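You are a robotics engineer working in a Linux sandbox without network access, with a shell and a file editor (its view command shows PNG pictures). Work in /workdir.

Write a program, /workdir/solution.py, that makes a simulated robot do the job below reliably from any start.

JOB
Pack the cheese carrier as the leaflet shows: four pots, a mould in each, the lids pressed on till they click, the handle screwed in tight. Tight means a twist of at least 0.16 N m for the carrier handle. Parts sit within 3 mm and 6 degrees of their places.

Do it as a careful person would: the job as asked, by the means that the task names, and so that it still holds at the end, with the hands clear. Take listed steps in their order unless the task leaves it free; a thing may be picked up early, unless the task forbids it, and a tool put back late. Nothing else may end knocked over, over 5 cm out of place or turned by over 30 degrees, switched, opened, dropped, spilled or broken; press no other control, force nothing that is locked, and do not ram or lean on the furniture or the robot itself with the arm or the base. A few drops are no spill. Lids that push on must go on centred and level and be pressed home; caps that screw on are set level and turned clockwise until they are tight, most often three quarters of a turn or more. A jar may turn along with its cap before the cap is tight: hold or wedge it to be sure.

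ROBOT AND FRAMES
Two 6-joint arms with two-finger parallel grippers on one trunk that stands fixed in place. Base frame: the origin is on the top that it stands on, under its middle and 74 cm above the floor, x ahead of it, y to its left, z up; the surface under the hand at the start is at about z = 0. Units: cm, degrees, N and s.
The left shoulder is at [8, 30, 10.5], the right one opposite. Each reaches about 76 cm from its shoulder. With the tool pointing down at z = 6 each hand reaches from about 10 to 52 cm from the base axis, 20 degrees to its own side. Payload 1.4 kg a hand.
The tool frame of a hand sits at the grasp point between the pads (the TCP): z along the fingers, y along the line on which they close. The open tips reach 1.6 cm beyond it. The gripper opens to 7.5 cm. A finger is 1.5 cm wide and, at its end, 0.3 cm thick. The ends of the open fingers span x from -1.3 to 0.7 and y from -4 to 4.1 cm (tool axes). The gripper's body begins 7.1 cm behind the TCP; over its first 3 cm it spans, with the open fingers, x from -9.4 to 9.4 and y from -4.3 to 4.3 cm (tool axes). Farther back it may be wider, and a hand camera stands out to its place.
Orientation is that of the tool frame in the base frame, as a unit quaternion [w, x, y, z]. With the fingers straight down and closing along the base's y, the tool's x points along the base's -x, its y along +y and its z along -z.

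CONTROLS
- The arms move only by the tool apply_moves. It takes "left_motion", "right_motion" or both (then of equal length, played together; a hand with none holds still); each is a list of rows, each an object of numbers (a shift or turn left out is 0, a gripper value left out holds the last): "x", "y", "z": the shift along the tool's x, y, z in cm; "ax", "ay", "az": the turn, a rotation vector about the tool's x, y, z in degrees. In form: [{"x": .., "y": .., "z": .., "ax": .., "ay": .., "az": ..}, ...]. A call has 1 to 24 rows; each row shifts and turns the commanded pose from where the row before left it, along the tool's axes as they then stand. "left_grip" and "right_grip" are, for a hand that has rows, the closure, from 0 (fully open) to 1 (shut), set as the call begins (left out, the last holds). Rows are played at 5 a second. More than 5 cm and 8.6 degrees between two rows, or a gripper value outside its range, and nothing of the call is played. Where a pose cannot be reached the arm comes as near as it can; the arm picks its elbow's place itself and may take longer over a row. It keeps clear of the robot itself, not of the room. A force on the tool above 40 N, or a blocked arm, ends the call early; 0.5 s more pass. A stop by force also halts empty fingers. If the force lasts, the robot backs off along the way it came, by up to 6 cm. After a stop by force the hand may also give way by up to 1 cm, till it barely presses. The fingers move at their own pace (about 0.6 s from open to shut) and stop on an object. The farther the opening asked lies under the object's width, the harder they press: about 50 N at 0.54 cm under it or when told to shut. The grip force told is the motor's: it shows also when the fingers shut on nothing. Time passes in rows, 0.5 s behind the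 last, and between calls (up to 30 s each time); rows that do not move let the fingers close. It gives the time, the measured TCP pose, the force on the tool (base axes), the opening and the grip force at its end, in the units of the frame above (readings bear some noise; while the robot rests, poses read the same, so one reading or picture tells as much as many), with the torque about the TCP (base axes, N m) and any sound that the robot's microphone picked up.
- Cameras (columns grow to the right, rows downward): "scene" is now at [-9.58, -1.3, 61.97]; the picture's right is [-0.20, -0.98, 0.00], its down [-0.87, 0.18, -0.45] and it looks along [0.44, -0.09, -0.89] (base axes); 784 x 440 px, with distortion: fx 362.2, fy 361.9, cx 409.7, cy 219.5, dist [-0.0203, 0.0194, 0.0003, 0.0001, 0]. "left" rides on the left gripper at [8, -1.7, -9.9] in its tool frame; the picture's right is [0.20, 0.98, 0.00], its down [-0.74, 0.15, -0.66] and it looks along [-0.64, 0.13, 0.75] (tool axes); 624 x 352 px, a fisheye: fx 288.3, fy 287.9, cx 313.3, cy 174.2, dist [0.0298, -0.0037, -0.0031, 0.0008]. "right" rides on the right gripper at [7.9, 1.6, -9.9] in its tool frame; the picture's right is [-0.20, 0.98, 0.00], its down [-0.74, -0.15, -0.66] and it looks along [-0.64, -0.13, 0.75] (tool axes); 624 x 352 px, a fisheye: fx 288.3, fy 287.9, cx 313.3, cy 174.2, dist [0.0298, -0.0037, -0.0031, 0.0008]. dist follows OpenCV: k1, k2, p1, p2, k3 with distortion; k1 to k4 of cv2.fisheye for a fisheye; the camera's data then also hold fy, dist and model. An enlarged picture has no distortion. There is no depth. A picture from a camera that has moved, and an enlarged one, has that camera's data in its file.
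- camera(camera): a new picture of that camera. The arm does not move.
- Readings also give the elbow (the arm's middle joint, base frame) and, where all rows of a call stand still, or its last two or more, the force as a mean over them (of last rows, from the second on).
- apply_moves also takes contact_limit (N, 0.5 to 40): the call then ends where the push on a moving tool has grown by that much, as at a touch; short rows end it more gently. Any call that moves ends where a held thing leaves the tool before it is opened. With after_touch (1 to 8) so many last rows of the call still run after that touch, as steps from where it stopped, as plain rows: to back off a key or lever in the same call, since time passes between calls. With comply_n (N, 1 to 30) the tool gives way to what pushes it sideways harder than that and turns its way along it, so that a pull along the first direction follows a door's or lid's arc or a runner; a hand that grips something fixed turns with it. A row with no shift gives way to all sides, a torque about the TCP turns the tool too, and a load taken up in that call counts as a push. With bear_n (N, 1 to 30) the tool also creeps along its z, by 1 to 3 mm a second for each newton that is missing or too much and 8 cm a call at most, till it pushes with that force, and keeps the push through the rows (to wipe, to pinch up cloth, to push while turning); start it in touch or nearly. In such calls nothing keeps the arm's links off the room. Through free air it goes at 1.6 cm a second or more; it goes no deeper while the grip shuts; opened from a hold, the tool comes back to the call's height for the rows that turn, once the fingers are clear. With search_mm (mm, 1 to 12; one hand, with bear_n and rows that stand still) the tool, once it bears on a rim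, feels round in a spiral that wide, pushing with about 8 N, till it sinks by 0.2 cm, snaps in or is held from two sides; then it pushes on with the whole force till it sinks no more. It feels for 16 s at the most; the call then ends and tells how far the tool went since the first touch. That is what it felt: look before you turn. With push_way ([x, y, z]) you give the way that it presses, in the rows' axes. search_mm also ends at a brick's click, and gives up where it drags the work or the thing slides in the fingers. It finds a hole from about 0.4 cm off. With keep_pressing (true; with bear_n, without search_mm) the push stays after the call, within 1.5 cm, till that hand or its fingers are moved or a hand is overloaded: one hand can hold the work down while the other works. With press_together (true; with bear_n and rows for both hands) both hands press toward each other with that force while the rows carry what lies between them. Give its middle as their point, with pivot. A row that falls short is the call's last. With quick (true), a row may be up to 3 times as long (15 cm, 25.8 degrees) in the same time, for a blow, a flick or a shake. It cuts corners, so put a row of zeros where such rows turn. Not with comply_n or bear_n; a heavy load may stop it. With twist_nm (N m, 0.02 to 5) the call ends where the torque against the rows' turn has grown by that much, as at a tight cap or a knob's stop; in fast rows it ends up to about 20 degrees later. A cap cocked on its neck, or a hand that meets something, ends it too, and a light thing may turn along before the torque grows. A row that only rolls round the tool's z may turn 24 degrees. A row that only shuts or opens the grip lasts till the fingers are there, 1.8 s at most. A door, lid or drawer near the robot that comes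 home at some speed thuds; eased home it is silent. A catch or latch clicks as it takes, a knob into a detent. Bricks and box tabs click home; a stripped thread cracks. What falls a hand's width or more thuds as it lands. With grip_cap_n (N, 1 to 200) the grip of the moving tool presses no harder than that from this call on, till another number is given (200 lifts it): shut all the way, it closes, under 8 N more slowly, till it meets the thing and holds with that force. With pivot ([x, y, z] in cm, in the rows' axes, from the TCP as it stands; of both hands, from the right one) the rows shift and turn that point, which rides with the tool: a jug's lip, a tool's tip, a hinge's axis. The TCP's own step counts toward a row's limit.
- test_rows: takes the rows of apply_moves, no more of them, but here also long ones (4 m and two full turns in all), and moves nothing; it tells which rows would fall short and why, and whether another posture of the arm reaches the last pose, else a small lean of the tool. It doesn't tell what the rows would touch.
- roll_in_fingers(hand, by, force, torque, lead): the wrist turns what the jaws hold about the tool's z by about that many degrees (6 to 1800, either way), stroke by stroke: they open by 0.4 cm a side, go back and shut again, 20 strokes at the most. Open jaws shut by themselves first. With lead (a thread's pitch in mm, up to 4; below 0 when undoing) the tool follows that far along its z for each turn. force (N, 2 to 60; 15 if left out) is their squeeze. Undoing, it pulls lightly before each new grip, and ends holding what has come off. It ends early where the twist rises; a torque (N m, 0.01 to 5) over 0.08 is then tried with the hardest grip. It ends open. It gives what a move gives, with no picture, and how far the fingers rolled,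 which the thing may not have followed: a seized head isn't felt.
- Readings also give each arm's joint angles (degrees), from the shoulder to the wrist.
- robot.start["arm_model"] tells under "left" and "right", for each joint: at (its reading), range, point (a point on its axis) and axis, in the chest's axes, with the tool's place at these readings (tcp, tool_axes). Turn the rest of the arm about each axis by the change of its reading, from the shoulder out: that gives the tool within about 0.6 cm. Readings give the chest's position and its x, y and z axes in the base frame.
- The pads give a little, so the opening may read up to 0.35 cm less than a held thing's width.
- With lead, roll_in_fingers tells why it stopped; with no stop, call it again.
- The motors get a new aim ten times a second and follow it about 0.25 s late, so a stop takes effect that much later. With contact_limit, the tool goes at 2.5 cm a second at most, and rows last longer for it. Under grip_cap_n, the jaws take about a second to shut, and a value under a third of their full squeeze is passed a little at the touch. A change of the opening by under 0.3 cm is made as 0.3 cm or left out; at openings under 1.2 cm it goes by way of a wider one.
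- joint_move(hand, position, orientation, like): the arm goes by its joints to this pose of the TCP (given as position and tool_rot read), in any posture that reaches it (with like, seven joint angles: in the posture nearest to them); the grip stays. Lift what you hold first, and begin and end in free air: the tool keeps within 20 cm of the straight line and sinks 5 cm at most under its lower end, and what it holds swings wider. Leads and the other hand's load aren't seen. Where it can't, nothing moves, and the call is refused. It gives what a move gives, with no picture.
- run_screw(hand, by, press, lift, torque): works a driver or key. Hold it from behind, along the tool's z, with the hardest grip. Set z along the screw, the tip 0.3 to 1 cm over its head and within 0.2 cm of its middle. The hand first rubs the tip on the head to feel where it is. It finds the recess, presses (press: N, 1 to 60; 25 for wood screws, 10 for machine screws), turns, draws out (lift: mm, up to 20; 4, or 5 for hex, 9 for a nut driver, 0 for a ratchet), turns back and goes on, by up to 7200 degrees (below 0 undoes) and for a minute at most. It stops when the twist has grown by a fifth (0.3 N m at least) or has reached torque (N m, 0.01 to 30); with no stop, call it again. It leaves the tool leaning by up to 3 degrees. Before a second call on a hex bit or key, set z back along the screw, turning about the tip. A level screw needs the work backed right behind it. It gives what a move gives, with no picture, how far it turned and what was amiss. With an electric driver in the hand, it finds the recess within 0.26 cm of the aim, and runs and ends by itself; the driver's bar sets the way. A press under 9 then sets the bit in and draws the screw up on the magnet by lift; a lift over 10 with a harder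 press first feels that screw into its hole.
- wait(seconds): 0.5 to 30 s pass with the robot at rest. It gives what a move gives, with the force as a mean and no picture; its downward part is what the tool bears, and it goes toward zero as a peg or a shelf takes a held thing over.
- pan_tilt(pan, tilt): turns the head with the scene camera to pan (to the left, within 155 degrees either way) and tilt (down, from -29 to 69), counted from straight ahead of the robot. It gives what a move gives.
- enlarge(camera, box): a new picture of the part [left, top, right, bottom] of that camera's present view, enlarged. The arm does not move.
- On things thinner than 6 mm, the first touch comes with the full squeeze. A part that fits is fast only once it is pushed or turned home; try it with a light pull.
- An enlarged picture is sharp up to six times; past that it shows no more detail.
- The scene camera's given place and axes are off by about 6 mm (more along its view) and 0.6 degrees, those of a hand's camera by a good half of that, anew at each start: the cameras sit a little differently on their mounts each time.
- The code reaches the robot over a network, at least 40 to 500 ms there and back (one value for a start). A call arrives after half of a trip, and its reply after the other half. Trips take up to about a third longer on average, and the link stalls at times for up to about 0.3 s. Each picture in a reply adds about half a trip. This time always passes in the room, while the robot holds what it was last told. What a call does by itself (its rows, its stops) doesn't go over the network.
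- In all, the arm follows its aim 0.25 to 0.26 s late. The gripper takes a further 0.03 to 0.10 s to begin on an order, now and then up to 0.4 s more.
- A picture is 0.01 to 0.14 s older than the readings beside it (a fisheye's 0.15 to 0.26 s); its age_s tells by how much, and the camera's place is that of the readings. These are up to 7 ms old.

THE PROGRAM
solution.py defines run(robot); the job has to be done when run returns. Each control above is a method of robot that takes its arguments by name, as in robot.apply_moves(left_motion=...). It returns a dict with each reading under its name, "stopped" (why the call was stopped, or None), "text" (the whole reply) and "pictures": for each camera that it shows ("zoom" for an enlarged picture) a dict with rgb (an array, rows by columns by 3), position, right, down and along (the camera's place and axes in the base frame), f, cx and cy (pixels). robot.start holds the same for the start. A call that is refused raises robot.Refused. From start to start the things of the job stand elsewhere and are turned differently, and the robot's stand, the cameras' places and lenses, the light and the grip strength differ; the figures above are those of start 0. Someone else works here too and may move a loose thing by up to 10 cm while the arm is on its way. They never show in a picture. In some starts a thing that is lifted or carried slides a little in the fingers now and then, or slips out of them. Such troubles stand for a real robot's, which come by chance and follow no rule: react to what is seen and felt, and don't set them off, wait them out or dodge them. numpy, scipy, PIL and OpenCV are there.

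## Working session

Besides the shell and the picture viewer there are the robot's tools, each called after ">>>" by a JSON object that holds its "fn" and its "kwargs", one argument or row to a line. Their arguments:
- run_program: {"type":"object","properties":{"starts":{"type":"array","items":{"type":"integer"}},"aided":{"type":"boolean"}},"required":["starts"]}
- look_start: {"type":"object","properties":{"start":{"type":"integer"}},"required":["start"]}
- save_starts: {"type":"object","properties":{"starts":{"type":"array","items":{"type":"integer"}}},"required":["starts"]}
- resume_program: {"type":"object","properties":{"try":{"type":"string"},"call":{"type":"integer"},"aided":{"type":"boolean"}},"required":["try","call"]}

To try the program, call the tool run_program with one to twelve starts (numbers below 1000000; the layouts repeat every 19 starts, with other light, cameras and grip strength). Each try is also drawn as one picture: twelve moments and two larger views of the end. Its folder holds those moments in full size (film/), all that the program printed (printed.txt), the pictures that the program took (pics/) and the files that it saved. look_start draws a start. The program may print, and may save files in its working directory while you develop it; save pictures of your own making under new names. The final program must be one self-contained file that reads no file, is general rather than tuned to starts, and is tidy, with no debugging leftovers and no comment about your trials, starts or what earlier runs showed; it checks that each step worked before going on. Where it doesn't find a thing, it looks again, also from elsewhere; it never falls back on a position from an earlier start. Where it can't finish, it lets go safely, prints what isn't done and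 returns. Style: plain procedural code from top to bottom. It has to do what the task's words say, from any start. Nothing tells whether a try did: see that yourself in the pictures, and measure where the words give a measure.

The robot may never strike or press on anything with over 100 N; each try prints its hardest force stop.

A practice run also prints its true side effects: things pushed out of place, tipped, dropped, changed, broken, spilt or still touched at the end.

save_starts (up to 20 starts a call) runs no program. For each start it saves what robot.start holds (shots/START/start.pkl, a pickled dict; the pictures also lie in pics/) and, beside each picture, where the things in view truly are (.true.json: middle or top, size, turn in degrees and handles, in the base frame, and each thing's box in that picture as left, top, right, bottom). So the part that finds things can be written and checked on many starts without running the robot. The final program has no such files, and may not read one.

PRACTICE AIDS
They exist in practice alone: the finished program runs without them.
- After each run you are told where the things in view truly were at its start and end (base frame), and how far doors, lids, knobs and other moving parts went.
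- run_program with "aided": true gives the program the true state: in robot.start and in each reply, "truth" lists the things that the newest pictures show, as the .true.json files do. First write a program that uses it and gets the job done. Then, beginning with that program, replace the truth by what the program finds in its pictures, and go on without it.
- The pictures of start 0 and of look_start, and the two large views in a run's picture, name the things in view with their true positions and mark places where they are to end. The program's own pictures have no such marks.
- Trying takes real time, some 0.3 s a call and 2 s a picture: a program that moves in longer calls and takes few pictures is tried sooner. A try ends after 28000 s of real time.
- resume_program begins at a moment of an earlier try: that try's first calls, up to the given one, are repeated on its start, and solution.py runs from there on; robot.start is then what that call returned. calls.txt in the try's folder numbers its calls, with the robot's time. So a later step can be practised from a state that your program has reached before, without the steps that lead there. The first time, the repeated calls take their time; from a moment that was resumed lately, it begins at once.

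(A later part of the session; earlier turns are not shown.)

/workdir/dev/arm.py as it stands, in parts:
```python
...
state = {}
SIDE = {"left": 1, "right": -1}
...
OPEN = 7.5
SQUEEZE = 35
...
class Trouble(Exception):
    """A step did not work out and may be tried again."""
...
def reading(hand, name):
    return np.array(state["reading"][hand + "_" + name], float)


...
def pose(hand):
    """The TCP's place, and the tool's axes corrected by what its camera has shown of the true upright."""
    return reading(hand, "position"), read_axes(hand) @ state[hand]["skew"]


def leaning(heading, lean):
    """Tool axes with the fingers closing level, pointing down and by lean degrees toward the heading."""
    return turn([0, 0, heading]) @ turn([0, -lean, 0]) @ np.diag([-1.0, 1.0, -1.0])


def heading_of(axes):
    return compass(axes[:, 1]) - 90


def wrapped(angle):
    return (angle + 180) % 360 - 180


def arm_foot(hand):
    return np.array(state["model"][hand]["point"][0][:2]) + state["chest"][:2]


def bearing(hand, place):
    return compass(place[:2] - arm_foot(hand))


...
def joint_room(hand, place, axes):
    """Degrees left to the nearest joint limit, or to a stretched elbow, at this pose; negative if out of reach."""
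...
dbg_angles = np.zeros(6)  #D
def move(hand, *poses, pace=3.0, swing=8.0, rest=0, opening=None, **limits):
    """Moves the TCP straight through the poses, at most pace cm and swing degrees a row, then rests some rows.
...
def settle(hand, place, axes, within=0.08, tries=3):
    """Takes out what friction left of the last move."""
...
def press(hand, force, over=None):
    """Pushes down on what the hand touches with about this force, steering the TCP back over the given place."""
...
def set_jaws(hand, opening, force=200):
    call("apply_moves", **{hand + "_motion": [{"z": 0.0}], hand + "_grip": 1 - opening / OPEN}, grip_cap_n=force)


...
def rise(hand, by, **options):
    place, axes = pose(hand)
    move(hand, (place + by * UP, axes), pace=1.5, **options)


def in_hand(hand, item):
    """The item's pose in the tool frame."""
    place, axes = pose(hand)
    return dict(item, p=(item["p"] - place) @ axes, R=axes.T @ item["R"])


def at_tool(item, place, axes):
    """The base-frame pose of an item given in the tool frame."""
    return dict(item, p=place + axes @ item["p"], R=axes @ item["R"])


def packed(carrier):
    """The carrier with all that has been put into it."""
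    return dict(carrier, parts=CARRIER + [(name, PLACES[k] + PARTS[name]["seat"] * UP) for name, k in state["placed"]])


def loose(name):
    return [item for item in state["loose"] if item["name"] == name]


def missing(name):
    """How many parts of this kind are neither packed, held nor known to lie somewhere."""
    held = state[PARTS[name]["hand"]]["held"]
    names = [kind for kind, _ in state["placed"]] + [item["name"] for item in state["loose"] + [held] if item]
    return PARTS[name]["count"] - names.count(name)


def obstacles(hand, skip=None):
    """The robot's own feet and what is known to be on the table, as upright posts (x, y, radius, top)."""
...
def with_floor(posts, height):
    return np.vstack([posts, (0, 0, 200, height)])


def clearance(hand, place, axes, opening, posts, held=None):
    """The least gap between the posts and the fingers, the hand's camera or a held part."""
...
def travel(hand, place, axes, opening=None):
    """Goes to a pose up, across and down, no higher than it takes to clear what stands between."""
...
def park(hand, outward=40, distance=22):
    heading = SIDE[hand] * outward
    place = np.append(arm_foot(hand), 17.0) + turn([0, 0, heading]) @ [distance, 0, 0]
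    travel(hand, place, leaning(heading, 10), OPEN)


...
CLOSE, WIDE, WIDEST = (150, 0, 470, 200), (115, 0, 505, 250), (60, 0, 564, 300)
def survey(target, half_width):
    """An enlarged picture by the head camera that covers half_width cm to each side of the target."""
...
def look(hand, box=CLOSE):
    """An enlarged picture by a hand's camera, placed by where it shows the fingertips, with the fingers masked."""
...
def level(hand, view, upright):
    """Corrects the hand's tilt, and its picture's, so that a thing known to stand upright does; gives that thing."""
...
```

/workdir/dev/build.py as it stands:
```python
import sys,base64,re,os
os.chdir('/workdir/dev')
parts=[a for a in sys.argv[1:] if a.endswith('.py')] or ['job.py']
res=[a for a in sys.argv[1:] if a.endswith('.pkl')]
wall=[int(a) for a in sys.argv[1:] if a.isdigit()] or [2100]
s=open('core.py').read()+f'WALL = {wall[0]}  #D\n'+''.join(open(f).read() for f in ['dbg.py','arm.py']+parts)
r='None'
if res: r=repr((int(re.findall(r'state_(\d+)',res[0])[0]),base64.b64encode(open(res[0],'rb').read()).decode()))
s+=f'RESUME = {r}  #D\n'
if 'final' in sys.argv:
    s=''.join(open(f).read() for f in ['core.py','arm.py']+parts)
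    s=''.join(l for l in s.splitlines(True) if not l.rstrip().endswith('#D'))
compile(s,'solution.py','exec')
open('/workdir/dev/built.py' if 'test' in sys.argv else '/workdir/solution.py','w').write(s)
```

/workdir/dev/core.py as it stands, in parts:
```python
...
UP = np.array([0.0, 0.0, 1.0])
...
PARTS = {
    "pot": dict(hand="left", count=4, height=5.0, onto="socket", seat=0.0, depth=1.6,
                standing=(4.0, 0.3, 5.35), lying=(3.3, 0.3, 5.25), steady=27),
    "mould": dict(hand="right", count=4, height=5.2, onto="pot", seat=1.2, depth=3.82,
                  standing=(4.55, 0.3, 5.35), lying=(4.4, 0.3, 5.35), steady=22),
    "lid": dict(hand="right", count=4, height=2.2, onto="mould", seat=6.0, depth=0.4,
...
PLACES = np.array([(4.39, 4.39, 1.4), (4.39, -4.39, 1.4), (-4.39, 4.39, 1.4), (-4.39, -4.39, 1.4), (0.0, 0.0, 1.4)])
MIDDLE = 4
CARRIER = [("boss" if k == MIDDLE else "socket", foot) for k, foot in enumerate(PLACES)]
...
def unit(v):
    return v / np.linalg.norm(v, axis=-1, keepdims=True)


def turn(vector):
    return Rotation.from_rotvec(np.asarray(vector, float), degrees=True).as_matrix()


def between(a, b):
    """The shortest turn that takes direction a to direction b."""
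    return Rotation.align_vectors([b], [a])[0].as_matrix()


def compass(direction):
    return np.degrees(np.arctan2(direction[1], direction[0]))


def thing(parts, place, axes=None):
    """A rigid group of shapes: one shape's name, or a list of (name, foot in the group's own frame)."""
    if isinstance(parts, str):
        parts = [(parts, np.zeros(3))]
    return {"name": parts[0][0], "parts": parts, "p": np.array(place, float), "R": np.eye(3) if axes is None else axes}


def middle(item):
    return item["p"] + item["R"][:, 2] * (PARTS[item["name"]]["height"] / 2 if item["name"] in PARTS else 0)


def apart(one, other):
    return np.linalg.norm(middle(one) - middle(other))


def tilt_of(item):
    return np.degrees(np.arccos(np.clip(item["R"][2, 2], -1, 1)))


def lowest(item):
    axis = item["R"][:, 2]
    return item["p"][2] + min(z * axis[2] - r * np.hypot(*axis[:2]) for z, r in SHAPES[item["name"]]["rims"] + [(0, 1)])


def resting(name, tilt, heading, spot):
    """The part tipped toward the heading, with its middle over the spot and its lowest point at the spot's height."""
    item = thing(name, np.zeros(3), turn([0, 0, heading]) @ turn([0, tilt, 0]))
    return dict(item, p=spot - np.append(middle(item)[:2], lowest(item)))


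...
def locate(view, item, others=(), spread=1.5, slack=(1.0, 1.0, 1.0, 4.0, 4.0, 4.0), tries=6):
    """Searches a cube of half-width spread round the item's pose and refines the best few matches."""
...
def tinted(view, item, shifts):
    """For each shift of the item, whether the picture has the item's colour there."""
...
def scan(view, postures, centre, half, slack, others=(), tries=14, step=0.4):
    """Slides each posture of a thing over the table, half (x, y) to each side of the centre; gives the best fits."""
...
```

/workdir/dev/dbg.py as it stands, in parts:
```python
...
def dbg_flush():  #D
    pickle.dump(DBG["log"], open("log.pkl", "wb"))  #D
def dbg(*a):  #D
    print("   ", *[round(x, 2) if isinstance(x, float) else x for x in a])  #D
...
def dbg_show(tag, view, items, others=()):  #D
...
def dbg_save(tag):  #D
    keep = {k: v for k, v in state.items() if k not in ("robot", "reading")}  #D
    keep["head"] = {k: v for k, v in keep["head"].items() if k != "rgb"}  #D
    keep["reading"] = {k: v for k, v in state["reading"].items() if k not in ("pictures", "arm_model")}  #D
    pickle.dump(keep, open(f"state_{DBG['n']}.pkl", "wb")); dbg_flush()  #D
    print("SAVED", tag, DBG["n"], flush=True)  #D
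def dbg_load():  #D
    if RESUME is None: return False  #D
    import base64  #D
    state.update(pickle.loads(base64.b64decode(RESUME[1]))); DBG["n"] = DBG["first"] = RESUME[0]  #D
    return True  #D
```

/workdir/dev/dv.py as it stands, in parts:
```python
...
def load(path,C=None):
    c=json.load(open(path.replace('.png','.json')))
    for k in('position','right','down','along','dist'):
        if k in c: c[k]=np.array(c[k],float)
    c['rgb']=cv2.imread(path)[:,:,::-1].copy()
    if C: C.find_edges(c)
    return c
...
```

```bash
cd /workdir/dev; cat > job.py <<'E'


# ---------------------------------------------------------------- searching

def seat_of(carrier, name, place):
    """The part as it sits at this place of the carrier."""
    return thing(name, carrier["p"] + carrier["R"] @ (PLACES[place] + (PARTS[name]["seat"] if name in PARTS else 0) * UP))


def on_carrier(item):
    carrier = state["carrier"]
    return np.abs((middle(item) - carrier["p"]) @ carrier["R"])[:2].max() < 9


def find_carrier():
    """Finds the carrier with the head camera, with the arms swung away from it."""
    old = state["carrier"]
    turned = compass(old["R"][:, 0]) if old else 0
    postures = [packed(thing(CARRIER, np.zeros(3), turn([0, 0, turned + a]))) for a in range(-42, 45, 6)]
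    for outward, y, half in ((40, 0, 35), (70, 0, 20), (70, -25, 20), (70, 25, 20)):
        for hand in SIDE:
            park(hand, outward)
        centre = np.array([30.0, y, 0.0])
        view = survey(centre, half + 6)
        found = scan(view, postures, centre, (15, half), (1, 1, 0.3, 1, 1, 5), tries=5, step=0.5)
        dbg_show("carrier", view, found[:1])  #D
        if found and found[0]["fit"] > 0.55:
            sight = found[0]["p"] - view["position"]
            place = view["position"] - sight * view["position"][2] / sight[2]
            state["carrier"] = thing(CARRIER, place, turn([0, 0, compass(found[0]["R"][:, 0])]))
            state["left"]["carrier"] = state["right"]["carrier"] = state["carrier"]
            state["carrier lost"] = False
            return
    raise Trouble("the carrier is not to be seen")


def postures_of(name, fallen):
    """The ways in which a part usually stands or lies, or those in which it may come to rest after a fall."""
    if not fallen:
        ways = [(0, 0)] + [(90, heading) for heading in range(0, 360, 10) if name == "handle"]
        return [resting(name, tilt, heading, 0.4 * UP) for tilt, heading in ways]
    steps = ((0, 360), (22, 60), (45, 36), (67, 24), (88, 15), (115, 30), (143, 30), (180, 360))
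    return [resting(name, tilt, heading, height * UP) for height in (0.6, 5.0)
            for tilt, step in steps for heading in range(0, 360, step)]


def note(view, carrier, name, centre, half, fallen=False):
    """Enters the parts of this kind that the picture shows in the list of loose things, and gives them."""
    near = view["position"][2] < 45
    slack = (2, 2, 2, 15, 15, 15) if fallen else (1, 1, 1, 4, 4, 8) if near else (1, 1, 0.3, 2, 2, 8)
    seen = scan(view, postures_of(name, fallen), centre, half, slack, [packed(carrier)], 40 if fallen else 14)
    dbg_show(("fallen_" if fallen else "loose_") + name, view, seen[:6])  #D
    known = [seat_of(carrier, name, place) for kind, place in state["placed"] if kind == name]
    fresh = []
    for item in seen:
        sight = unit(middle(item) - view["position"])
        is_packed = any(np.linalg.norm(np.cross(middle(item) - middle(other), sight)) < 2 for other in known)
        is_phantom = sum(apart(item, other) < 2 for other in state["phantoms"]) > 1
        if item["fit"] > 0.6 and -2 < lowest(item) < 11 and not is_packed and not is_phantom:
            fresh.append(item)
    state["loose"] = [old for old in state["loose"] if all(apart(old, new) > 3.5 for new in fresh)] + fresh
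    return fresh


def search(name):
    """Looks for the parts of this kind: by the head camera past the arm in several places, then by the hand's."""
    hand = PARTS[name]["hand"]
    centre = np.array([29.0, state["carrier"]["p"][1] + 21 * SIDE[hand], 0.0])
    for outward in (40, -25, 90):
        park(hand, outward)
        view = survey(centre, 34)
        for kind in PARTS:
            if PARTS[kind]["hand"] == hand and missing(kind) > 0:
                note(view, state["carrier"], kind, centre, (20, 35))
        if missing(name) > 0 and (name in state["fallen"] or not loose(name)):
            note(view, state["carrier"], name, centre, (20, 35), fallen=True)
        if missing(name) <= 0:
            return
    for distance, outward in ((30, -50), (30, -10), (30, 30), (30, 70), (18, 50), (18, 0), (18, -50)):
        if missing(name) <= 0 or (loose(name) and name not in state["fallen"]):
            return
        park(hand, outward, distance)
        view = look(hand, WIDEST)
        centre = (pose(hand)[0] + turn([0, 0, SIDE[hand] * outward]) @ [6, 0, 0]) * [1, 1, 0]
        for fallen in (False, True):
            note(view, state[hand]["carrier"], name, centre, (20, 20), fallen)


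def straighten(hand, view, item):
    """Uses a part that stands upright on the table to correct the hand's tilt."""
    limit = 4 if state[hand]["levelled"] else 9
    return level(hand, view, item) if tilt_of(item) < limit and not on_carrier(item) else item


def inspect(hand, item):
    """Looks at a loose part and its neighbours with the hand's camera; gives the part as it is found now."""
    name, heading = item["name"], bearing(hand, middle(item))
    distance = max(np.linalg.norm(middle(item)[:2] - arm_foot(hand)) - 2.5, 17)
    height = max(2 * middle(item)[2] - lowest(item) + 3.5, 12.0 if on_carrier(item) else 7.5)
    spot = np.append(arm_foot(hand), height) + turn([0, 0, heading]) @ [distance, 0, 0]
    lean = next((lean for lean in range(0, 55, 5) if joint_room(hand, spot, leaning(heading, lean)) > 8), 55)
    travel(hand, spot, leaning(heading, lean), OPEN)
    view, carrier, centre = look(hand, WIDE), state[hand]["carrier"], middle(item) * [1, 1, 0]
    if on_carrier(item):
        carrier = sight_carrier(hand, view, [item], 2.0)
    state["loose"] = [other for other in state["loose"] if other is not item]
    fresh = note(view, carrier, name, centre, (15, 15))
    if all(apart(item, other) > 4 for other in fresh):
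        found = locate(view, item, [packed(carrier)], 2.5, (1.5, 1.5, 1.5, 12, 12, 12))
        dbg_show("inspect", view, [found])  #D
        if found["fit"] > 0.6 and tinted(view, found, np.zeros((1, 3)))[0]:
            fresh.append(found)
            state["loose"].append(found)
        elif name in state["fallen"] or name == "handle":
            fresh += note(view, carrier, name, centre, (10, 10), fallen=True)
    found = min(fresh, key=lambda other: apart(item, other), default=None)
    if not found or apart(item, found) > 4:
        state["phantoms"].append(item)
        state["searched"] = False
        raise Trouble(f"the {name} is no longer where it was seen")
    return straighten(hand, view, found)


def sight_carrier(hand, view, others, spread):
    """Finds the carrier in the hand's picture and corrects the hand's tilt by it."""
    for reach in (spread, 3.0):
        carrier = locate(view, packed(state[hand]["carrier"]), others, reach, (1, 1, 1, 3, 3, 4))
        if carrier["fit"] > 0.45:
            state[hand]["carrier"] = level(hand, view, carrier)
            return state[hand]["carrier"]
    dbg_show("nocarrier", view, [carrier])  #D
    state["carrier lost"] = True
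    raise Trouble("the carrier is no longer where it was seen")


def sight_held(hand, view):
    """Finds how the held part sits in the fingers, also where it has slid or swung in them."""
    place, axes = pose(hand)
    held = at_tool(state[hand]["held"], place, axes)
    found = locate(view, held, spread=0.7, slack=(1, 1, 1, 6, 6, 6))
    for swing in (0, 12, -12, 25, -25, 40, -40):
        if found["fit"] < 0.7:
            spin = turn(swing * axes[:, 1])
            swung = dict(held, p=place + spin @ (held["p"] - place), R=spin @ held["R"])
            found = max(found, locate(view, swung, spread=1.6, slack=(1, 1, 1, 8, 8, 8)), key=lambda item: item["fit"])
    if found["fit"] < 0.45:
        dbg_show("noheld", view, [found])  #D
        raise Trouble(f"the {held['name']} in the fingers is not to be made out")
    state[hand]["held"] = in_hand(hand, found)
    return found


# ---------------------------------------------------------------- taking up and putting down

def grip_of(item):
    """Where the part is gripped as it now stands or lies: height on the part, depth on the pad, width."""
    return PARTS[item["name"]]["standing" if tilt_of(item) < 35 else "lying"]


def grasp_pose(item, heading, lean, above=0.0):
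    height, depth, _ = grip_of(item)
    axis = item["R"][:, 2]
    axes = (between(UP, axis) if tilt_of(item) < 35 else np.eye(3)) @ leaning(heading, lean)
    return item["p"] + height * axis + above * UP - depth * axes[:, 2], axes


def holding(held, target, axes, above=0.0):
    """The tool pose, nearest to the given axes, that holds the part as the target stands."""
    axes = between(axes @ held["R"][:, 2], target["R"][:, 2]) @ axes
    return target["p"] + above * UP - axes @ held["p"], axes


def reaches(hand, place, axes, above, room=6):
    return joint_room(hand, place, axes) > room and joint_room(hand, place + above * UP, axes) > room / 2


def choose_heading(hand, item, lean, above, posts):
    """The heading for gripping a standing part that leaves most room, or None where the arm can't do it."""
    options = []
    for roll in (0, 15, -15, 30, -30, 45, -45, 60, -60, 75, -75, 90, -90):
        heading = bearing(hand, item["p"]) + roll
        gap = clearance(hand, *grasp_pose(item, heading, lean), grip_of(item)[2] + 1.5, posts)
        options.append((min(gap, 1.4) - abs(roll) / 120, gap, heading))
    return next((heading for _, gap, heading in sorted(options, reverse=True)
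                 if gap > -0.5 and reaches(hand, *grasp_pose(item, heading, lean), above)), None)


def plan_carry(hand, item, place):
    """The least lean, and the two headings, with which the hand both takes the part and sets it in its place."""
    name = item["name"]
    seat, posts = seat_of(state[hand]["carrier"], name, place), obstacles(hand, item)
    if on_carrier(item):
        posts = posts[np.linalg.norm(posts[:, :2] - item["p"][:2], axis=1) > 1.5]
    for lean in range(15, 55, 5):
        onto = choose_heading(hand, seat, lean, PARTS[name]["depth"] + 2.5, posts[:3])
        if name == "handle" and len(stroke_headings(hand, seat, lean)) < 9:
            continue
        heading = None if onto is None else choose_heading(hand, item, lean, 5.0, posts)
        if heading is not None:
            return lean, heading, onto
    raise Trouble(f"the {name} or its place is out of reach")


def take(hand, item, heading, lean):
    """Comes down on the part after a last look at it, and grips it."""
    name, (height, depth, width) = item["name"], grip_of(item)
    standing, opening = tilt_of(item) < 35, min(width + 1.6, OPEN)
    clear = (PARTS[name]["height"] - height if standing else width / 2) + 1.7 - depth
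    travel(hand, *grasp_pose(item, heading, lean, clear + 0.7), opening)
    view = look(hand)
    found = locate(view, item, [packed(state[hand]["carrier"])], 1.3)
    dbg_show("sight", view, [found])  #D
    if found["fit"] < 0.5 or grip_of(found) != grip_of(item):
        raise Trouble(f"the {name} is no longer where it was seen")
    found = straighten(hand, view, found)
    if not standing and tilt_of(found) < 170:
        heading += wrapped(2 * (compass(found["R"][:, 2]) - heading)) / 2
    grasp = grasp_pose(found, heading, lean)
    blocked = move(hand, grasp_pose(found, heading, lean, clear), grasp, pace=1.0, contact_limit=12)
    if not blocked:
        settle(hand, *grasp, within=0.13, tries=2)
    held = in_hand(hand, found)
    dbg("grasp error", pose(hand)[0] - grasp[0], held["p"])  #D
    if pose(hand)[0][2] - grasp[0][2] > 0.7:
        raise Trouble(f"the fingers met something beside the {name}")
    set_jaws(hand, 0, SQUEEZE)
    if not -0.6 < reading(hand, "grip_width") - width < 0.4:
        raise Trouble(f"the fingers did not close on the {name}")
    state[hand]["held"] = held
    state["loose"] = [other for other in state["loose"] if apart(other, found) > 3.5]
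    if tilt_of(found) < 3 and found["p"][2] < 1.8 and not on_carrier(found):
        state[hand]["spots"].append(found["p"])


def release(hand):
    """Opens the fingers just clear of the part and draws them back from it."""
    state[hand]["held"] = None
    set_jaws(hand, min(float(reading(hand, "grip_width")) + 1.7, OPEN))
    place, axes = pose(hand)
    move(hand, (place + 2.2 * UP - 1.5 * axes[:, 2], axes), pace=1.5, rest=1)


def slant(held, lean):
    """The held part's tilt toward the tool's heading when the tool leans so."""
    axis = leaning(0, lean) @ held["R"][:, 2]
    return np.degrees(np.arctan2(axis[0], axis[2]))


def find_rest(hand, held, tilt, posts, suits=None):
    """A free spot where the hand can put the held part down with this tilt: gives the part there and the tool's axes."""
    lean = wrapped(slant(held, 0) - tilt)
    spots = state[hand]["spots"] + [state[hand]["carrier"]["p"] - [15, 0, 0]]
    spots.sort(key=lambda spot: abs(np.linalg.norm(spot[:2] - arm_foot(hand)) - 28 - lean / 8))
    for roll in (0, 30, -30, 60, -60, 90, -90) if -31 < lean < 76 else ():
        for spot in spots:
            heading = bearing(hand, spot) + roll
            target = resting(held["name"], tilt, heading, spot)
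            place, axes = holding(held, target, leaning(heading, lean))
            if (clearance(hand, place, axes, 6.0, posts, held) > 0.8
                    and clearance(hand, place, axes, 6.0, with_floor(posts, spot[2])) > 0.2
                    and reaches(hand, place, axes, 4.0) and (not suits or suits(target))):
                return target, axes
    return None


def put_down(hand, target, axes):
    """Lowers the held part till it touches, and lets go."""
    travel(hand, *holding(state[hand]["held"], target, axes, 3.2))
    view = look(hand, WIDE)
    try:
        held = sight_held(hand, view)
        dbg_show("held", view, [held])  #D
    except Trouble as trouble:
        print(trouble)
    place, axes = holding(state[hand]["held"], target, pose(hand)[1])
    move(hand, (place + 1.5 * UP, axes))
    for _ in range(3):
        if not move(hand, (place - 2.0 * UP, axes), pace=0.4, contact_limit=7) or pose(hand)[0][2] < place[2] + 1.0:
            break
    dbg("put down error", pose(hand)[0] - place)  #D
    release(hand)
    name, tilt = target["name"], tilt_of(target)
    spot = np.append(middle(target)[:2], lowest(target))
    state["loose"].append(resting(name, 0, 0, spot) if tilt <= PARTS[name]["steady"] + 1 else target)


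def lying_grasps(hand, item, posts, leans=(-25, -20, -30, -15, 0, 10, -10, 20, 30, 40)):
    """The headings and leans with which the hand can grip a lying part across its axis."""
    toward = compass(item["R"][:, 2]) if tilt_of(item) < 170 else bearing(hand, item["p"]) + 60
    posts = with_floor(posts, min(lowest(item), 1.0))
    for lean in leans:
        for heading in (toward, toward + 180):
            place, axes = grasp_pose(item, heading, lean)
            if clearance(hand, place, axes, grip_of(item)[2] + 1.2, posts) > 0 and reaches(hand, place, axes, 4.0):
                yield heading, lean


def plan_righting(hand, item):
    """How to grip a lying part and where to put it so that it stands, or failing that lies better than now."""
    name, tilt, posts = item["name"], tilt_of(item), obstacles(hand, item)
    grasps = list(lying_grasps(hand, item, posts))

    def well_laid(target):
        return any(abs(wrapped(heading - compass(target["R"][:, 2]))) < 1
                   for heading, _ in lying_grasps(hand, target, posts, (-25,)))

    aims = [(aim, None) for aim in (0, 10, 20, 27, 45, 70) if aim <= PARTS[name]["steady"]]
    aims += [(aim, None) for aim in (90, 105, 120) if tilt > aim + 35] + [(143 if name == "lid" else 90, well_laid)]
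    for aim, suits in aims:
        for heading, lean in sorted(grasps, key=lambda grasp: abs(grasp[1] - 5)) if suits else grasps:
            place, axes = grasp_pose(item, heading, lean)
            held = dict(item, p=(item["p"] - place) @ axes, R=axes.T @ item["R"])
            side = np.sign(slant(held, lean)) if tilt < 170 else 1
            rest = find_rest(hand, held, side * aim, posts, suits)
            if rest:
                return heading, lean, rest
    raise Trouble(f"the {name} lies where the hand can't right it")


# ---------------------------------------------------------------- packing

def sight_seat(hand, place, spread):
    """Finds the held part and what it goes onto in one picture; gives the part as it is to sit."""
    view = look(hand)
    held = sight_held(hand, view)
    name = held["name"]
    carrier = sight_carrier(hand, view, [held], spread)
    held, seat = at_tool(state[hand]["held"], *pose(hand)), seat_of(carrier, name, place)
    dbg_show("seat", view, [dict(held, fit=state[hand]["held"]["fit"]), carrier])  #D
    below = seat_of(carrier, PARTS[name]["onto"], place)
    around = dict(carrier, parts=[part for part in carrier["parts"] if np.any(part[1][:2] != PLACES[place, :2])])
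    found = locate(view, below, [held, around], 0.25, (0.15, 0.15, 0.05, 0.3, 0.3, 0.3), tries=2)
    dbg("below off", found["p"] - below["p"], found["fit"])  #D
    return thing(name, seat["p"] + (found["p"] - below["p"] if found["fit"] > 0.55 else 0))


def line_up(hand, place, seat):
    """Brings the held part right over the mouth of its seat; gives the seat as last seen."""
    depth = PARTS[seat["name"]]["depth"]
    for _ in range(3):
        hover = holding(state[hand]["held"], seat, pose(hand)[1], depth + 0.8)
        if joint_room(hand, *hover) < 0:
            raise Trouble(f"the {seat['name']} has turned too far in the fingers")
        move(hand, hover, pace=1.5)
        settle(hand, *hover, within=0.2, tries=1)
        seat = sight_seat(hand, place, 0.6)
        held = at_tool(state[hand]["held"], *pose(hand))
        dbg("hover error", held["p"] - seat["p"] - (depth + 0.8) * UP, held["R"][:2, 2] * 57.3)  #D
        if np.linalg.norm((held["p"] - seat["p"])[:2]) < 0.35 and tilt_of(held) < 3:
            break
    mouth = holding(state[hand]["held"], seat, pose(hand)[1], depth + 0.3)
    move(hand, mouth)
    settle(hand, *mouth, within=0.08)
    dbg("mouth error", pose(hand)[0] - mouth[0])  #D
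    return seat


def press_lid(hand, over):
    """Presses the lid ever harder till it clicks; tells whether it did."""
    state["heard"] = ""
    for force in (7, 14, 20, 26, 32):
        press(hand, force, over)
        dbg("press error", force, pose(hand)[0] - over)  #D
        if state["heard"]:
            break
    press(hand, 0)
    return bool(state["heard"])


def insert(hand, place, heading, lean):
    """Carries the held part to the carrier and lowers it into its seat, lining it up anew where it catches."""
    name = state[hand]["held"]["name"]
    seat, depth = seat_of(state[hand]["carrier"], name, place), PARTS[name]["depth"]
    travel(hand, *holding(state[hand]["held"], seat, leaning(heading, lean), depth + 2.0))
    seat = sight_seat(hand, place, 2.0)
    for _ in range(3):
        seat = line_up(hand, place, seat)
        if name == "handle": dbg_save("over stud")  #D
        goal, axes = holding(state[hand]["held"], seat, pose(hand)[1], {"mould": 0.6, "handle": 0.4}.get(name, -0.1))
        move(hand, (goal, axes), pace=0.6, contact_limit=10)
        dbg("seat error", pose(hand)[0] - goal)  #D
        if name == "lid":
            home = press_lid(hand, goal)
        else:
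            home = pose(hand)[0][2] - goal[2] < 0.9 and (name != "handle" or screw_in(hand, lean))
        if home:
            return release(hand)
        rise(hand, max(goal[2] + depth + 1.0 - pose(hand)[0][2], 0.5))
    raise Trouble(f"the {name} does not go into its place")


def review(hand, name, place, fastened):
    """Looks whether the part sits in its place; one that lies near it instead is noted as loose."""
    view = look(hand)
    carrier = sight_carrier(hand, view, [seat_of(state[hand]["carrier"], name, place)], 0.9)
    seat = seat_of(carrier, name, place)
    found = locate(view, seat, [packed(carrier)], 0.9)
    dbg_show("check", view, [found, carrier])  #D
    dbg("CHECK", name, found["p"] - seat["p"], found["R"][:2, 2] * 57.3)  #D
    if found["fit"] > 0.55 and fastened and np.linalg.norm(found["p"] - seat["p"]) < 0.45 and tilt_of(found) < 6:
        state["placed"].append((name, place))
        return True
    if found["fit"] > 0.7:
        state["loose"].append(found)
    else:
        state["fallen"].add(name)
        state["searched"] = False
    return False


def stroke_headings(hand, seat, lean):
    """The headings, ten degrees apart, through which the hand can turn the seated handle."""
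    centre = bearing(hand, seat["p"])
    return [centre + roll for roll in range(60, -61, -10) if joint_room(hand, *grasp_pose(seat, centre + roll, lean)) > 6]


def screw_in(hand, lean):
    raise SystemExit


def recover(hand):
    """Frees the hand after a trouble: what it still holds is put down, and the fingers are drawn clear."""
    if state[hand]["wound"].any():
        press(hand, 0)
    held = state[hand]["held"]
    if held:
        posts = obstacles(hand)
        side = np.sign(slant(held, 20))
        rest = next(filter(None, (find_rest(hand, held, side * tilt, posts) for tilt in (0, 20, 90, 143))), None)
        if not rest:
            raise Trouble(f"there is no room to put the {held['name']} down")
        put_down(hand, *rest)
    else:
        release(hand)


def free_places(name):
    """The places that still lack this part, the farthest from its arm first."""
    places = [MIDDLE] if name == "handle" else range(4)
    foot = arm_foot(PARTS[name]["hand"])
    return sorted((place for place in places if (name, place) not in state["placed"]),
                  key=lambda place: -np.linalg.norm(seat_of(state["carrier"], name, place)["p"][:2] - foot))


def advance(name):
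    """One step toward packing the next part of this kind: finds it, and either rights it or puts it in."""
    hand = PARTS[name]["hand"]
    if state["carrier lost"]:
        find_carrier()
    if missing(name) > 0 and not (state["searched"] and loose(name)):
        search(name)
        state["searched"] = True
    if not loose(name):
        raise Trouble(f"no {name} is to be seen")
    item = inspect(hand, min(loose(name), key=lambda item: (tilt_of(item) < 35, apart(item, state["carrier"]))))
    if tilt_of(item) >= 35:
        heading, lean, rest = plan_righting(hand, item)
        dbg("RIGHTING", name, item["p"], item["R"][:, 2], heading, lean, rest[0]["p"], rest[0]["R"][:, 2], heading_of(rest[1]), rest[1][:, 2])  #D
        take(hand, item, heading, lean)
        return put_down(hand, *rest)
    places = free_places(name)
    gaps = [apart(item, seat_of(state[hand]["carrier"], name, place)) for place in places]
    place = places[np.argmin(gaps)] if min(gaps) < 3 else places[0]
    if name in ("pot", "mould") and min(gaps) < 0.45 and tilt_of(item) < 6:
        state["loose"] = [other for other in state["loose"] if apart(other, item) > 3.5]
        return state["placed"].append((name, place))
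    lean, heading, onto = plan_carry(hand, item, place)
    dbg("PLAN", name, place, item["p"], lean, heading, onto)  #D
    take(hand, item, heading, lean)
    state["aim"] = place
    insert(hand, place, onto, lean)
    if not review(hand, name, place, True):
        raise Trouble(f"the {name} does not sit right")


def pack(name):
    """Packs all parts of one kind; tells whether that worked."""
    hand, state["searched"] = PARTS[name]["hand"], False
    troubled = False
    for _ in range(PARTS[name]["count"] + SPARE_TRIES):
        if not free_places(name):
            break
        try:
            if troubled:
                recover(hand)
                if state["dropped"]:
                    state["fallen"].add(name)
                    state["dropped"], state["searched"] = None, False
                    seat = seat_of(state[hand]["carrier"], name, state["aim"])
                    if np.linalg.norm((pose(hand)[0] - seat["p"])[:2]) < 5 and review(hand, name, state["aim"], name in ("pot", "mould")):
                        continue
            troubled = False
            advance(name)
            dbg_save(name)  #D
        except Trouble as trouble:
            print("TROUBLE", trouble)
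            troubled = True
            dbg_save("trouble")  #D
            state["troubled"] = True  #D
    return not free_places(name)


SPARE_TRIES = 8


def run(robot):
    start = robot.start
    state.update(robot=robot, reading=start, carrier=None, placed=[], loose=[], phantoms=[], fallen=set(), heard="",
                 dropped=None, searched=False, aim=0)
    if not dbg_load():  #D
        state.update(model=start["arm_model"], chest=np.array(start["chest position"]), head=start["pictures"]["scene"])
        for hand in SIDE:
            state[hand] = dict(skew=np.eye(3), levelled=False, mounts=[], held=None, carrier=None, spots=[], wound=np.zeros(6))
        find_carrier()
    for name in PARTS:
        if not free_places(name): continue  #D
        if not pack(name):
            print("NOT DONE", name)
            break
        if name == "pot":
            park("left")
    park("right")
    dbg_flush()  #D
E
python build.py test; cat > t2.py <<'E'
import sys,pickle,time,json,signal
import built as S, numpy as np
from dv import *
signal.alarm(0)
def init(n):
    st=pickle.load(open(f'../shots/{n}/start.pkl','rb'))
    S.state.update(model=st['arm_model'],chest=np.array(st['chest position']),placed=[],loose=[],phantoms=[],fallen=set())
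    T=json.load(open(f'../shots/{n}/pics/000_scene.true.json'))['things']
    c=[t for t in T if t['name']=='cheese carrier'][0]
    S.state['carrier']=S.thing(S.CARRIER,[*c['centre'][:2],0],S.turn([0,0,(c['yaw']+45)%90-45]))
    for h in S.SIDE: S.state[h]=dict(skew=np.eye(3),held=None,carrier=S.state['carrier'],spots=[],wound=np.zeros(6))
    return T
if __name__=='__main__':
  for n in (7,2,0):
    T=init(n); c=S.state['carrier']['p']
    S.state['placed']=[(k,p) for k in('pot','mould','lid') for p in range(4)]
    S.state['right']['spots']=[np.array([x,c[1]-15-8.4*k,.6]) for x in(39.8,31.3) for k in range(4)]
    seat=S.seat_of(S.state['carrier'],'handle',4)
    print(n,c,[(l,len(S.stroke_headings('right',seat,l))) for l in(10,15,20,25,30)])
    for pos in ([23.7,c[1]-29,.6],[20,-36,0],[18,-22,0]):
      for h in range(0,360,45):
        it=S.resting('handle',90,h,np.array(pos)); t=time.time()
        try:
            hd,l,(tg,ax)=S.plan_righting('right',it); S.joint_room('right',*S.grasp_pose(it,hd,l)); a=S.dbg_angles.copy()
            pl,A=S.grasp_pose(it,hd,l); held=dict(it,p=(it['p']-pl)@A,R=A.T@it['R']); S.joint_room('right',*S.holding(held,tg,ax))
            print(pos,h,'pick',round(S.wrapped(hd)),l,a.round(0),'->',S.middle(tg),round(S.tilt_of(tg)),round(S.heading_of(ax)),S.dbg_angles.round(0),round(time.time()-t,1))
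        except S.Trouble as e: print(pos,h,e,round(time.time()-t,1))
E
timeout 500 python t2.py
```

```text
7 [32.3  4.   0. ] [(10, 9), (15, 13), (20, 13), (25, 13), (30, 13)]
[23.7, np.float64(-25.0), 0.6] 0 pick 0 -25 [  9.  27. 104.  74.  86.   8.] -> [17.3   4.    5.25] 0 72 [ 72. -20. 151. -16.  90.  -0.] 0.0
[23.7, np.float64(-25.0), 0.6] 45 pick 45 -25 [ 29.  25. 106.  73.  97. -15.] -> [17.3   4.    5.25] 0 72 [ 72. -20. 151. -16.  90.  -0.] 0.0
[23.7, np.float64(-25.0), 0.6] 90 pick 90 -25 [ 49.  13. 123.  64. 106. -38.] -> [17.3   4.    5.25] 0 72 [ 72. -20. 151. -16.  90.  -0.] 0.0
[23.7, np.float64(-25.0), 0.6] 135 pick 135 -25 [ 67. -11. 146.  54. 113. -66.] -> [17.3   4.    5.25] 0 72 [ 72. -20. 151. -16.  90.  -0.] 0.0
[23.7, np.float64(-25.0), 0.6] 180 pick 0 0 [ 15. -15. 140.  55.  90.  15.] -> [ 31.3  -19.4    2.06] 90 83 [ 23.   5. 122.  53.  90. -59.] 0.1
[23.7, np.float64(-25.0), 0.6] 225 pick 45 0 [ 16. -15. 140.  55.  90. -29.] -> [ 31.3  -19.4    2.06] 90 83 [ 23.   5. 122.  53.  90. -59.] 0.2
[23.7, np.float64(-25.0), 0.6] 270 pick -90 -25 [-30.  -2. 139.  56.  69.  57.] -> [17.3   4.    5.25] 0 72 [ 72. -20. 151. -16.  90.  -0.] 0.0
[23.7, np.float64(-25.0), 0.6] 315 pick -45 -25 [-12.  18. 116.  67.  77.  31.] -> [17.3   4.    5.25] 0 72 [ 72. -20. 151. -16.  90.  -0.] 0.0
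[20, -36, 0] 0 pick 0 -25 [-12.  21. 114.  69.  95. -11.] -> [17.3   4.    5.25] 0 72 [ 72. -20. 151. -16.  90.  -0.] 0.0
[20, -36, 0] 45 pick 45 -25 [ 11.  11. 127.  63. 104. -31.] -> [17.3   4.    5.25] 0 72 [ 72. -20. 151. -16.  90.  -0.] 0.0
[20, -36, 0] 90 pick 90 -25 [ 34.  -9. 147.  57. 111. -54.] -> [17.3   4.    5.25] 0 72 [ 72. -20. 151. -16.  90.  -0.] 0.0
[20, -36, 0] 135 pick -45 0 [-24. -23. 147.  56.  90.  21.] -> [ 31.3  -19.4    2.06] 90 83 [ 23.   5. 122.  53.  90. -59.] 0.2
[20, -36, 0] 180 pick 0 -25 [-16.   6. 134.  65.  97. -14.] -> [ 31.3  -27.8    2.06] 90 65 [ 17.  18. 116.  63. 108. -45.] 0.1
[20, -36, 0] 225 pick -135 -25 [-79.  -8. 146.  57.  70.  53.] -> [17.3   4.    5.25] 0 72 [ 72. -20. 151. -16.  90.  -0.] 0.0
[20, -36, 0] 270 pick -90 -25 [-57.  12. 126.  63.  77.  31.] -> [17.3   4.    5.25] 0 72 [ 72. -20. 151. -16.  90.  -0.] 0.0
[20, -36, 0] 315 pick -45 -25 [-34.  21. 114.  69.  85.  10.] -> [17.3   4.    5.25] 0 72 [ 72. -20. 151. -16.  90.  -0.] 0.0
[18, -22, 0] 0 pick 0 -25 [ 16.  18. 118.  68.  83.  15.] -> [17.3   4.    5.25] 0 72 [ 72. -20. 151. -16.  90.  -0.] 0.0
[18, -22, 0] 45 pick 45 -25 [ 39.  21. 115.  69.  92.  -5.] -> [17.3   4.    5.25] 0 72 [ 72. -20. 151. -16.  90.  -0.] 0.0
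[18, -22, 0] 90 pick 90 -25 [ 63.  13. 124.  65. 101. -25.] -> [17.3   4.    5.25] 0 72 [ 72. -20. 151. -16.  90.  -0.] 0.0
[18, -22, 0] 135 pick 135 -25 [ 87.  -3. 142.  58. 109. -46.] -> [17.3   4.    5.25] 0 72 [ 72. -20. 151. -16.  90.  -0.] 0.0
[18, -22, 0] 180 pick 0 0 [ 33. -25. 148.  57.  90.  33.] -> [ 31.3  -19.4    2.06] 90 83 [ 23.   5. 122.  53.  90. -59.] 0.2
[18, -22, 0] 225 pick 45 -30 [ 38.  10. 132.  67.  94.  -6.] -> [ 31.3  -27.8    2.06] 90 65 [ 19.  22. 114.  66. 111. -42.] 0.1
[18, -22, 0] 270 pick -90 -25 [-32. -17. 152.  58.  69.  56.] -> [17.3   4.    5.25] 0 72 [ 72. -20. 151. -16.  90.  -0.] 0.0
[18, -22, 0] 315 pick -45 -25 [ -7.   6. 132.  61.  75.  35.] -> [17.3   4.    5.25] 0 72 [ 72. -20. 151. -16.  90.  -0.] 0.0
2 [ 34.3 -15.4   0. ] [(10, 13), (15, 13), (20, 13), (25, 13), (30, 13)]
[23.7, np.float64(-44.4), 0.6] 0 pick 0 -25 [-24.  32.  96.  75. 100. -22.] -> [ 31.3  -55.6    5.85] 0 -45 [-45. -21. 150. -14.  90.   0.] 0.0
[23.7, np.float64(-44.4), 0.6] 45 pick 45 -25 [ -7.  16. 119.  61. 110. -49.] -> [ 31.3  -55.6    5.85] 0 -45 [-45. -21. 150. -14.  90.   0.] 0.0
[23.7, np.float64(-44.4), 0.6] 90 pick 90 -25 [  3. -12. 147.  47. 115. -87.] -> [ 31.3  -55.6    5.85] 0 -45 [-45. -21. 150. -14.  90.   0.] 0.0
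[23.7, np.float64(-44.4), 0.6] 135 pick -45 0 [-39.  -4. 132.  53.  90.   6.] -> [ 19.3  -15.4    1.46] 90 78 [ 48. -11. 139.  52.  90. -29.] 0.1
[23.7, np.float64(-44.4), 0.6] 180 pick -180 -25 [-81. -23. 154.  45.  65. 100.] -> [ 31.3  -55.6    5.85] 0 -45 [-45. -21. 150. -14.  90.   0.] 0.0
[23.7, np.float64(-44.4), 0.6] 225 pick -135 -25 [-75.  10. 126.  57.  68.  58.] -> [ 31.3  -55.6    5.85] 0 -45 [-45. -21. 150. -14.  90.   0.] 0.0
[23.7, np.float64(-44.4), 0.6] 270 pick -90 -25 [-59.  29. 101.  72.  77.  28.] -> [ 31.3  -55.6    5.85] 0 -45 [-45. -21. 150. -14.  90.   0.] 0.0
[23.7, np.float64(-44.4), 0.6] 315 pick -45 -20 [-41.  32.  93.  75.  89.   3.] -> [ 31.3  -55.6    5.85] 0 -45 [-45. -21. 155. -24.  90.   0.] 0.0
[20, -36, 0] 0 pick 0 -25 [-12.  21. 114.  69.  95. -11.] -> [ 31.3  -55.6    5.85] 0 -45 [-45. -21. 150. -14.  90.   0.] 0.0
[20, -36, 0] 45 pick 45 -25 [ 11.  11. 127.  63. 104. -31.] -> [ 31.3  -55.6    5.85] 0 -45 [-45. -21. 150. -14.  90.   0.] 0.0
[20, -36, 0] 90 pick 90 -25 [ 34.  -9. 147.  57. 111. -54.] -> [ 31.3  -55.6    5.85] 0 -45 [-45. -21. 150. -14.  90.   0.] 0.0
[20, -36, 0] 135 pick -45 0 [-24. -23. 147.  56.  90.  21.] -> [ 19.3  -15.4    1.46] 90 78 [ 48. -11. 139.  52.  90. -29.] 0.1
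[20, -36, 0] 180 pick 0 -25 [-16.   6. 134.  65.  97. -14.] -> [ 19.3  -15.4    1.46] 90 78 [ 56.  14. 124.  66.  99. -20.] 0.1
[20, -36, 0] 225 pick -135 -25 [-79.  -8. 146.  57.  70.  53.] -> [ 31.3  -55.6    5.85] 0 -45 [-45. -21. 150. -14.  90.   0.] 0.0
[20, -36, 0] 270 pick -90 -25 [-57.  12. 126.  63.  77.  31.] -> [ 31.3  -55.6    5.85] 0 -45 [-45. -21. 150. -14.  90.   0.] 0.0
[20, -36, 0] 315 pick -45 -25 [-34.  21. 114.  69.  85.  10.] -> [ 31.3  -55.6    5.85] 0 -45 [-45. -21. 150. -14.  90.   0.] 0.0
[18, -22, 0] 0 pick 0 20 [ 29. -27. 149.  41. 100.  28.] -> [ 19.3  -15.4    1.46] 90 78 [ 51. -12. 140.  35.  81. -26.] 0.1
[18, -22, 0] 45 pick 45 0 [ 38.  -5. 133.  51.  90.  -7.] -> [ 19.3  -15.4    1.46] 90 78 [ 57.   5. 123.  51.  90. -21.] 0.1
[18, -22, 0] 90 pick 90 -25 [ 63.  13. 124.  65. 101. -25.] -> [ 31.3  -55.6    5.85] 0 -45 [-45. -21. 150. -14.  90.   0.] 0.0
[18, -22, 0] 135 pick 135 -25 [ 87.  -3. 142.  58. 109. -46.] -> [ 31.3  -55.6    5.85] 0 -45 [-45. -21. 150. -14.  90.   0.] 0.0
[18, -22, 0] 180 pick 0 0 [ 33. -25. 148.  57.  90.  33.] -> [ 19.3  -15.4    1.46] 90 78 [ 48. -11. 139.  52.  90. -29.] 0.1
[18, -22, 0] 225 pick 45 -30 [ 38.  10. 132.  67.  94.  -6.] -> [ 19.3  -15.4    1.46] 90 78 [ 57.  19. 121.  69. 100. -19.] 0.0
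[18, -22, 0] 270 pick -90 -25 [-31. -17. 152.  58.  69.  56.] -> [ 31.3  -55.6    5.85] 0 -45 [-45. -21. 150. -14.  90.   0.] 0.0
[18, -22, 0] 315 pick -45 -25 [ -7.   6. 132.  61.  75.  35.] -> [ 31.3  -55.6    5.85] 0 -45 [-45. -21. 150. -14.  90.   0.] 0.0
0 [33.4 -6.1  0. ] [(10, 13), (15, 13), (20, 13), (25, 13), (30, 13)]
[23.7, np.float64(-35.1), 0.6] 0 pick 0 -25 [ -9.  27. 104.  74.  94.  -8.] -> [ 39.8  -21.1    5.85] 0 15 [ 15. -24. 152. -13.  90.   0.] 0.0
[23.7, np.float64(-35.1), 0.6] 45 pick 45 -25 [ 11.  18. 117.  67. 104. -31.] -> [ 39.8  -21.1    5.85] 0 15 [ 15. -24. 152. -13.  90.   0.] 0.0
[23.7, np.float64(-35.1), 0.6] 90 pick 90 -25 [ 30.  -2. 139.  56. 111. -57.] -> [ 39.8  -21.1    5.85] 0 15 [ 15. -24. 152. -13.  90.   0.] 0.0
[23.7, np.float64(-35.1), 0.6] 135 pick -45 0 [-17. -15. 140.  55.  90.  28.] -> [ 31.3  -21.1    2.06] 90 79 [ 20.   4. 123.  53.  90. -59.] 0.2
[23.7, np.float64(-35.1), 0.6] 180 pick 0 -10 [-14.  -4. 134.  60.  92. -13.] -> [ 31.3  -21.1    2.06] 90 79 [ 25.  10. 119.  57.  98. -54.] 0.2
[23.7, np.float64(-35.1), 0.6] 225 pick -135 -25 [-67. -11. 146.  54.  67.  66.] -> [ 39.8  -21.1    5.85] 0 15 [ 15. -24. 152. -13.  90.   0.] 0.0
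[23.7, np.float64(-35.1), 0.6] 270 pick -90 -25 [-49.  13. 122.  64.  74.  38.] -> [ 39.8  -21.1    5.85] 0 15 [ 15. -24. 152. -13.  90.   0.] 0.0
[23.7, np.float64(-35.1), 0.6] 315 pick -45 -25 [-29.  26. 106.  73.  83.  14.] -> [ 39.8  -21.1    5.85] 0 15 [ 15. -24. 152. -13.  90.   0.] 0.0
[20, -36, 0] 0 pick 0 -25 [-12.  21. 114.  69.  95. -10.] -> [ 39.8  -21.1    5.85] 0 15 [ 15. -24. 152. -13.  90.   0.] 0.0
[20, -36, 0] 45 pick 45 -25 [ 11.  11. 127.  63. 104. -31.] -> [ 39.8  -21.1    5.85] 0 15 [ 15. -24. 152. -13.  90.   0.] 0.0
[20, -36, 0] 90 pick 90 -25 [ 34.  -9. 147.  57. 111. -54.] -> [ 39.8  -21.1    5.85] 0 15 [ 15. -24. 152. -13.  90.   0.] 0.0
[20, -36, 0] 135 pick -45 0 [-24. -23. 147.  56.  90.  21.] -> [ 31.3  -21.1    2.06] 90 79 [ 20.   4. 123.  53.  90. -59.] 0.2
[20, -36, 0] 180 pick 0 -25 [-16.   6. 134.  65.  97. -14.] -> [ 31.3  -29.5    2.06] 90 61 [ 13.  18. 116.  63. 108. -45.] 0.1
[20, -36, 0] 225 pick -135 -25 [-79.  -8. 146.  57.  70.  53.] -> [ 39.8  -21.1    5.85] 0 15 [ 15. -24. 152. -13.  90.   0.] 0.0
[20, -36, 0] 270 pick -90 -25 [-57.  12. 126.  63.  77.  31.] -> [ 39.8  -21.1    5.85] 0 15 [ 15. -24. 152. -13.  90.   0.] 0.0
[20, -36, 0] 315 pick -45 -25 [-34.  21. 114.  69.  85.  10.] -> [ 39.8  -21.1    5.85] 0 15 [ 15. -24. 152. -13.  90.   0.] 0.0
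[18, -22, 0] 0 pick 0 -25 [ 16.  18. 118.  68.  83.  15.] -> [ 39.8  -21.1    5.85] 0 15 [ 15. -24. 152. -13.  90.   0.] 0.0
[18, -22, 0] 45 pick 45 0 [ 38.  -5. 133.  51.  90.  -7.] -> [18.4  -6.1   1.46] 90 -237 [ 76.  15. 112.  53.  90. -47.] 0.1
[18, -22, 0] 90 pick 90 -25 [ 63.  13. 124.  65. 101. -25.] -> [ 39.8  -21.1    5.85] 0 15 [ 15. -24. 152. -13.  90.   0.] 0.0
[18, -22, 0] 135 pick 135 -25 [ 87.  -3. 142.  58. 109. -46.] -> [ 39.8  -21.1    5.85] 0 15 [ 15. -24. 152. -13.  90.   0.] 0.0
[18, -22, 0] 180 pick 0 0 [ 33. -25. 148.  57.  90.  33.] -> [ 31.3  -21.1    2.06] 90 79 [ 20.   4. 123.  53.  90. -59.] 0.2
[18, -22, 0] 225 pick 45 -30 [ 38.  10. 132.  67.  94.  -6.] -> [ 31.3  -29.5    2.06] 90 61 [ 15.  22. 114.  66. 111. -42.] 0.1
[18, -22, 0] 270 pick -90 -25 [-31. -17. 152.  58.  69.  56.] -> [ 39.8  -21.1    5.85] 0 15 [ 15. -24. 152. -13.  90.   0.] 0.0
[18, -22, 0] 315 pick -45 -25 [ -7.   6. 133.  61.  75.  35.] -> [ 39.8  -21.1    5.85] 0 15 [ 15. -24. 152. -13.  90.   0.] 0.0
```

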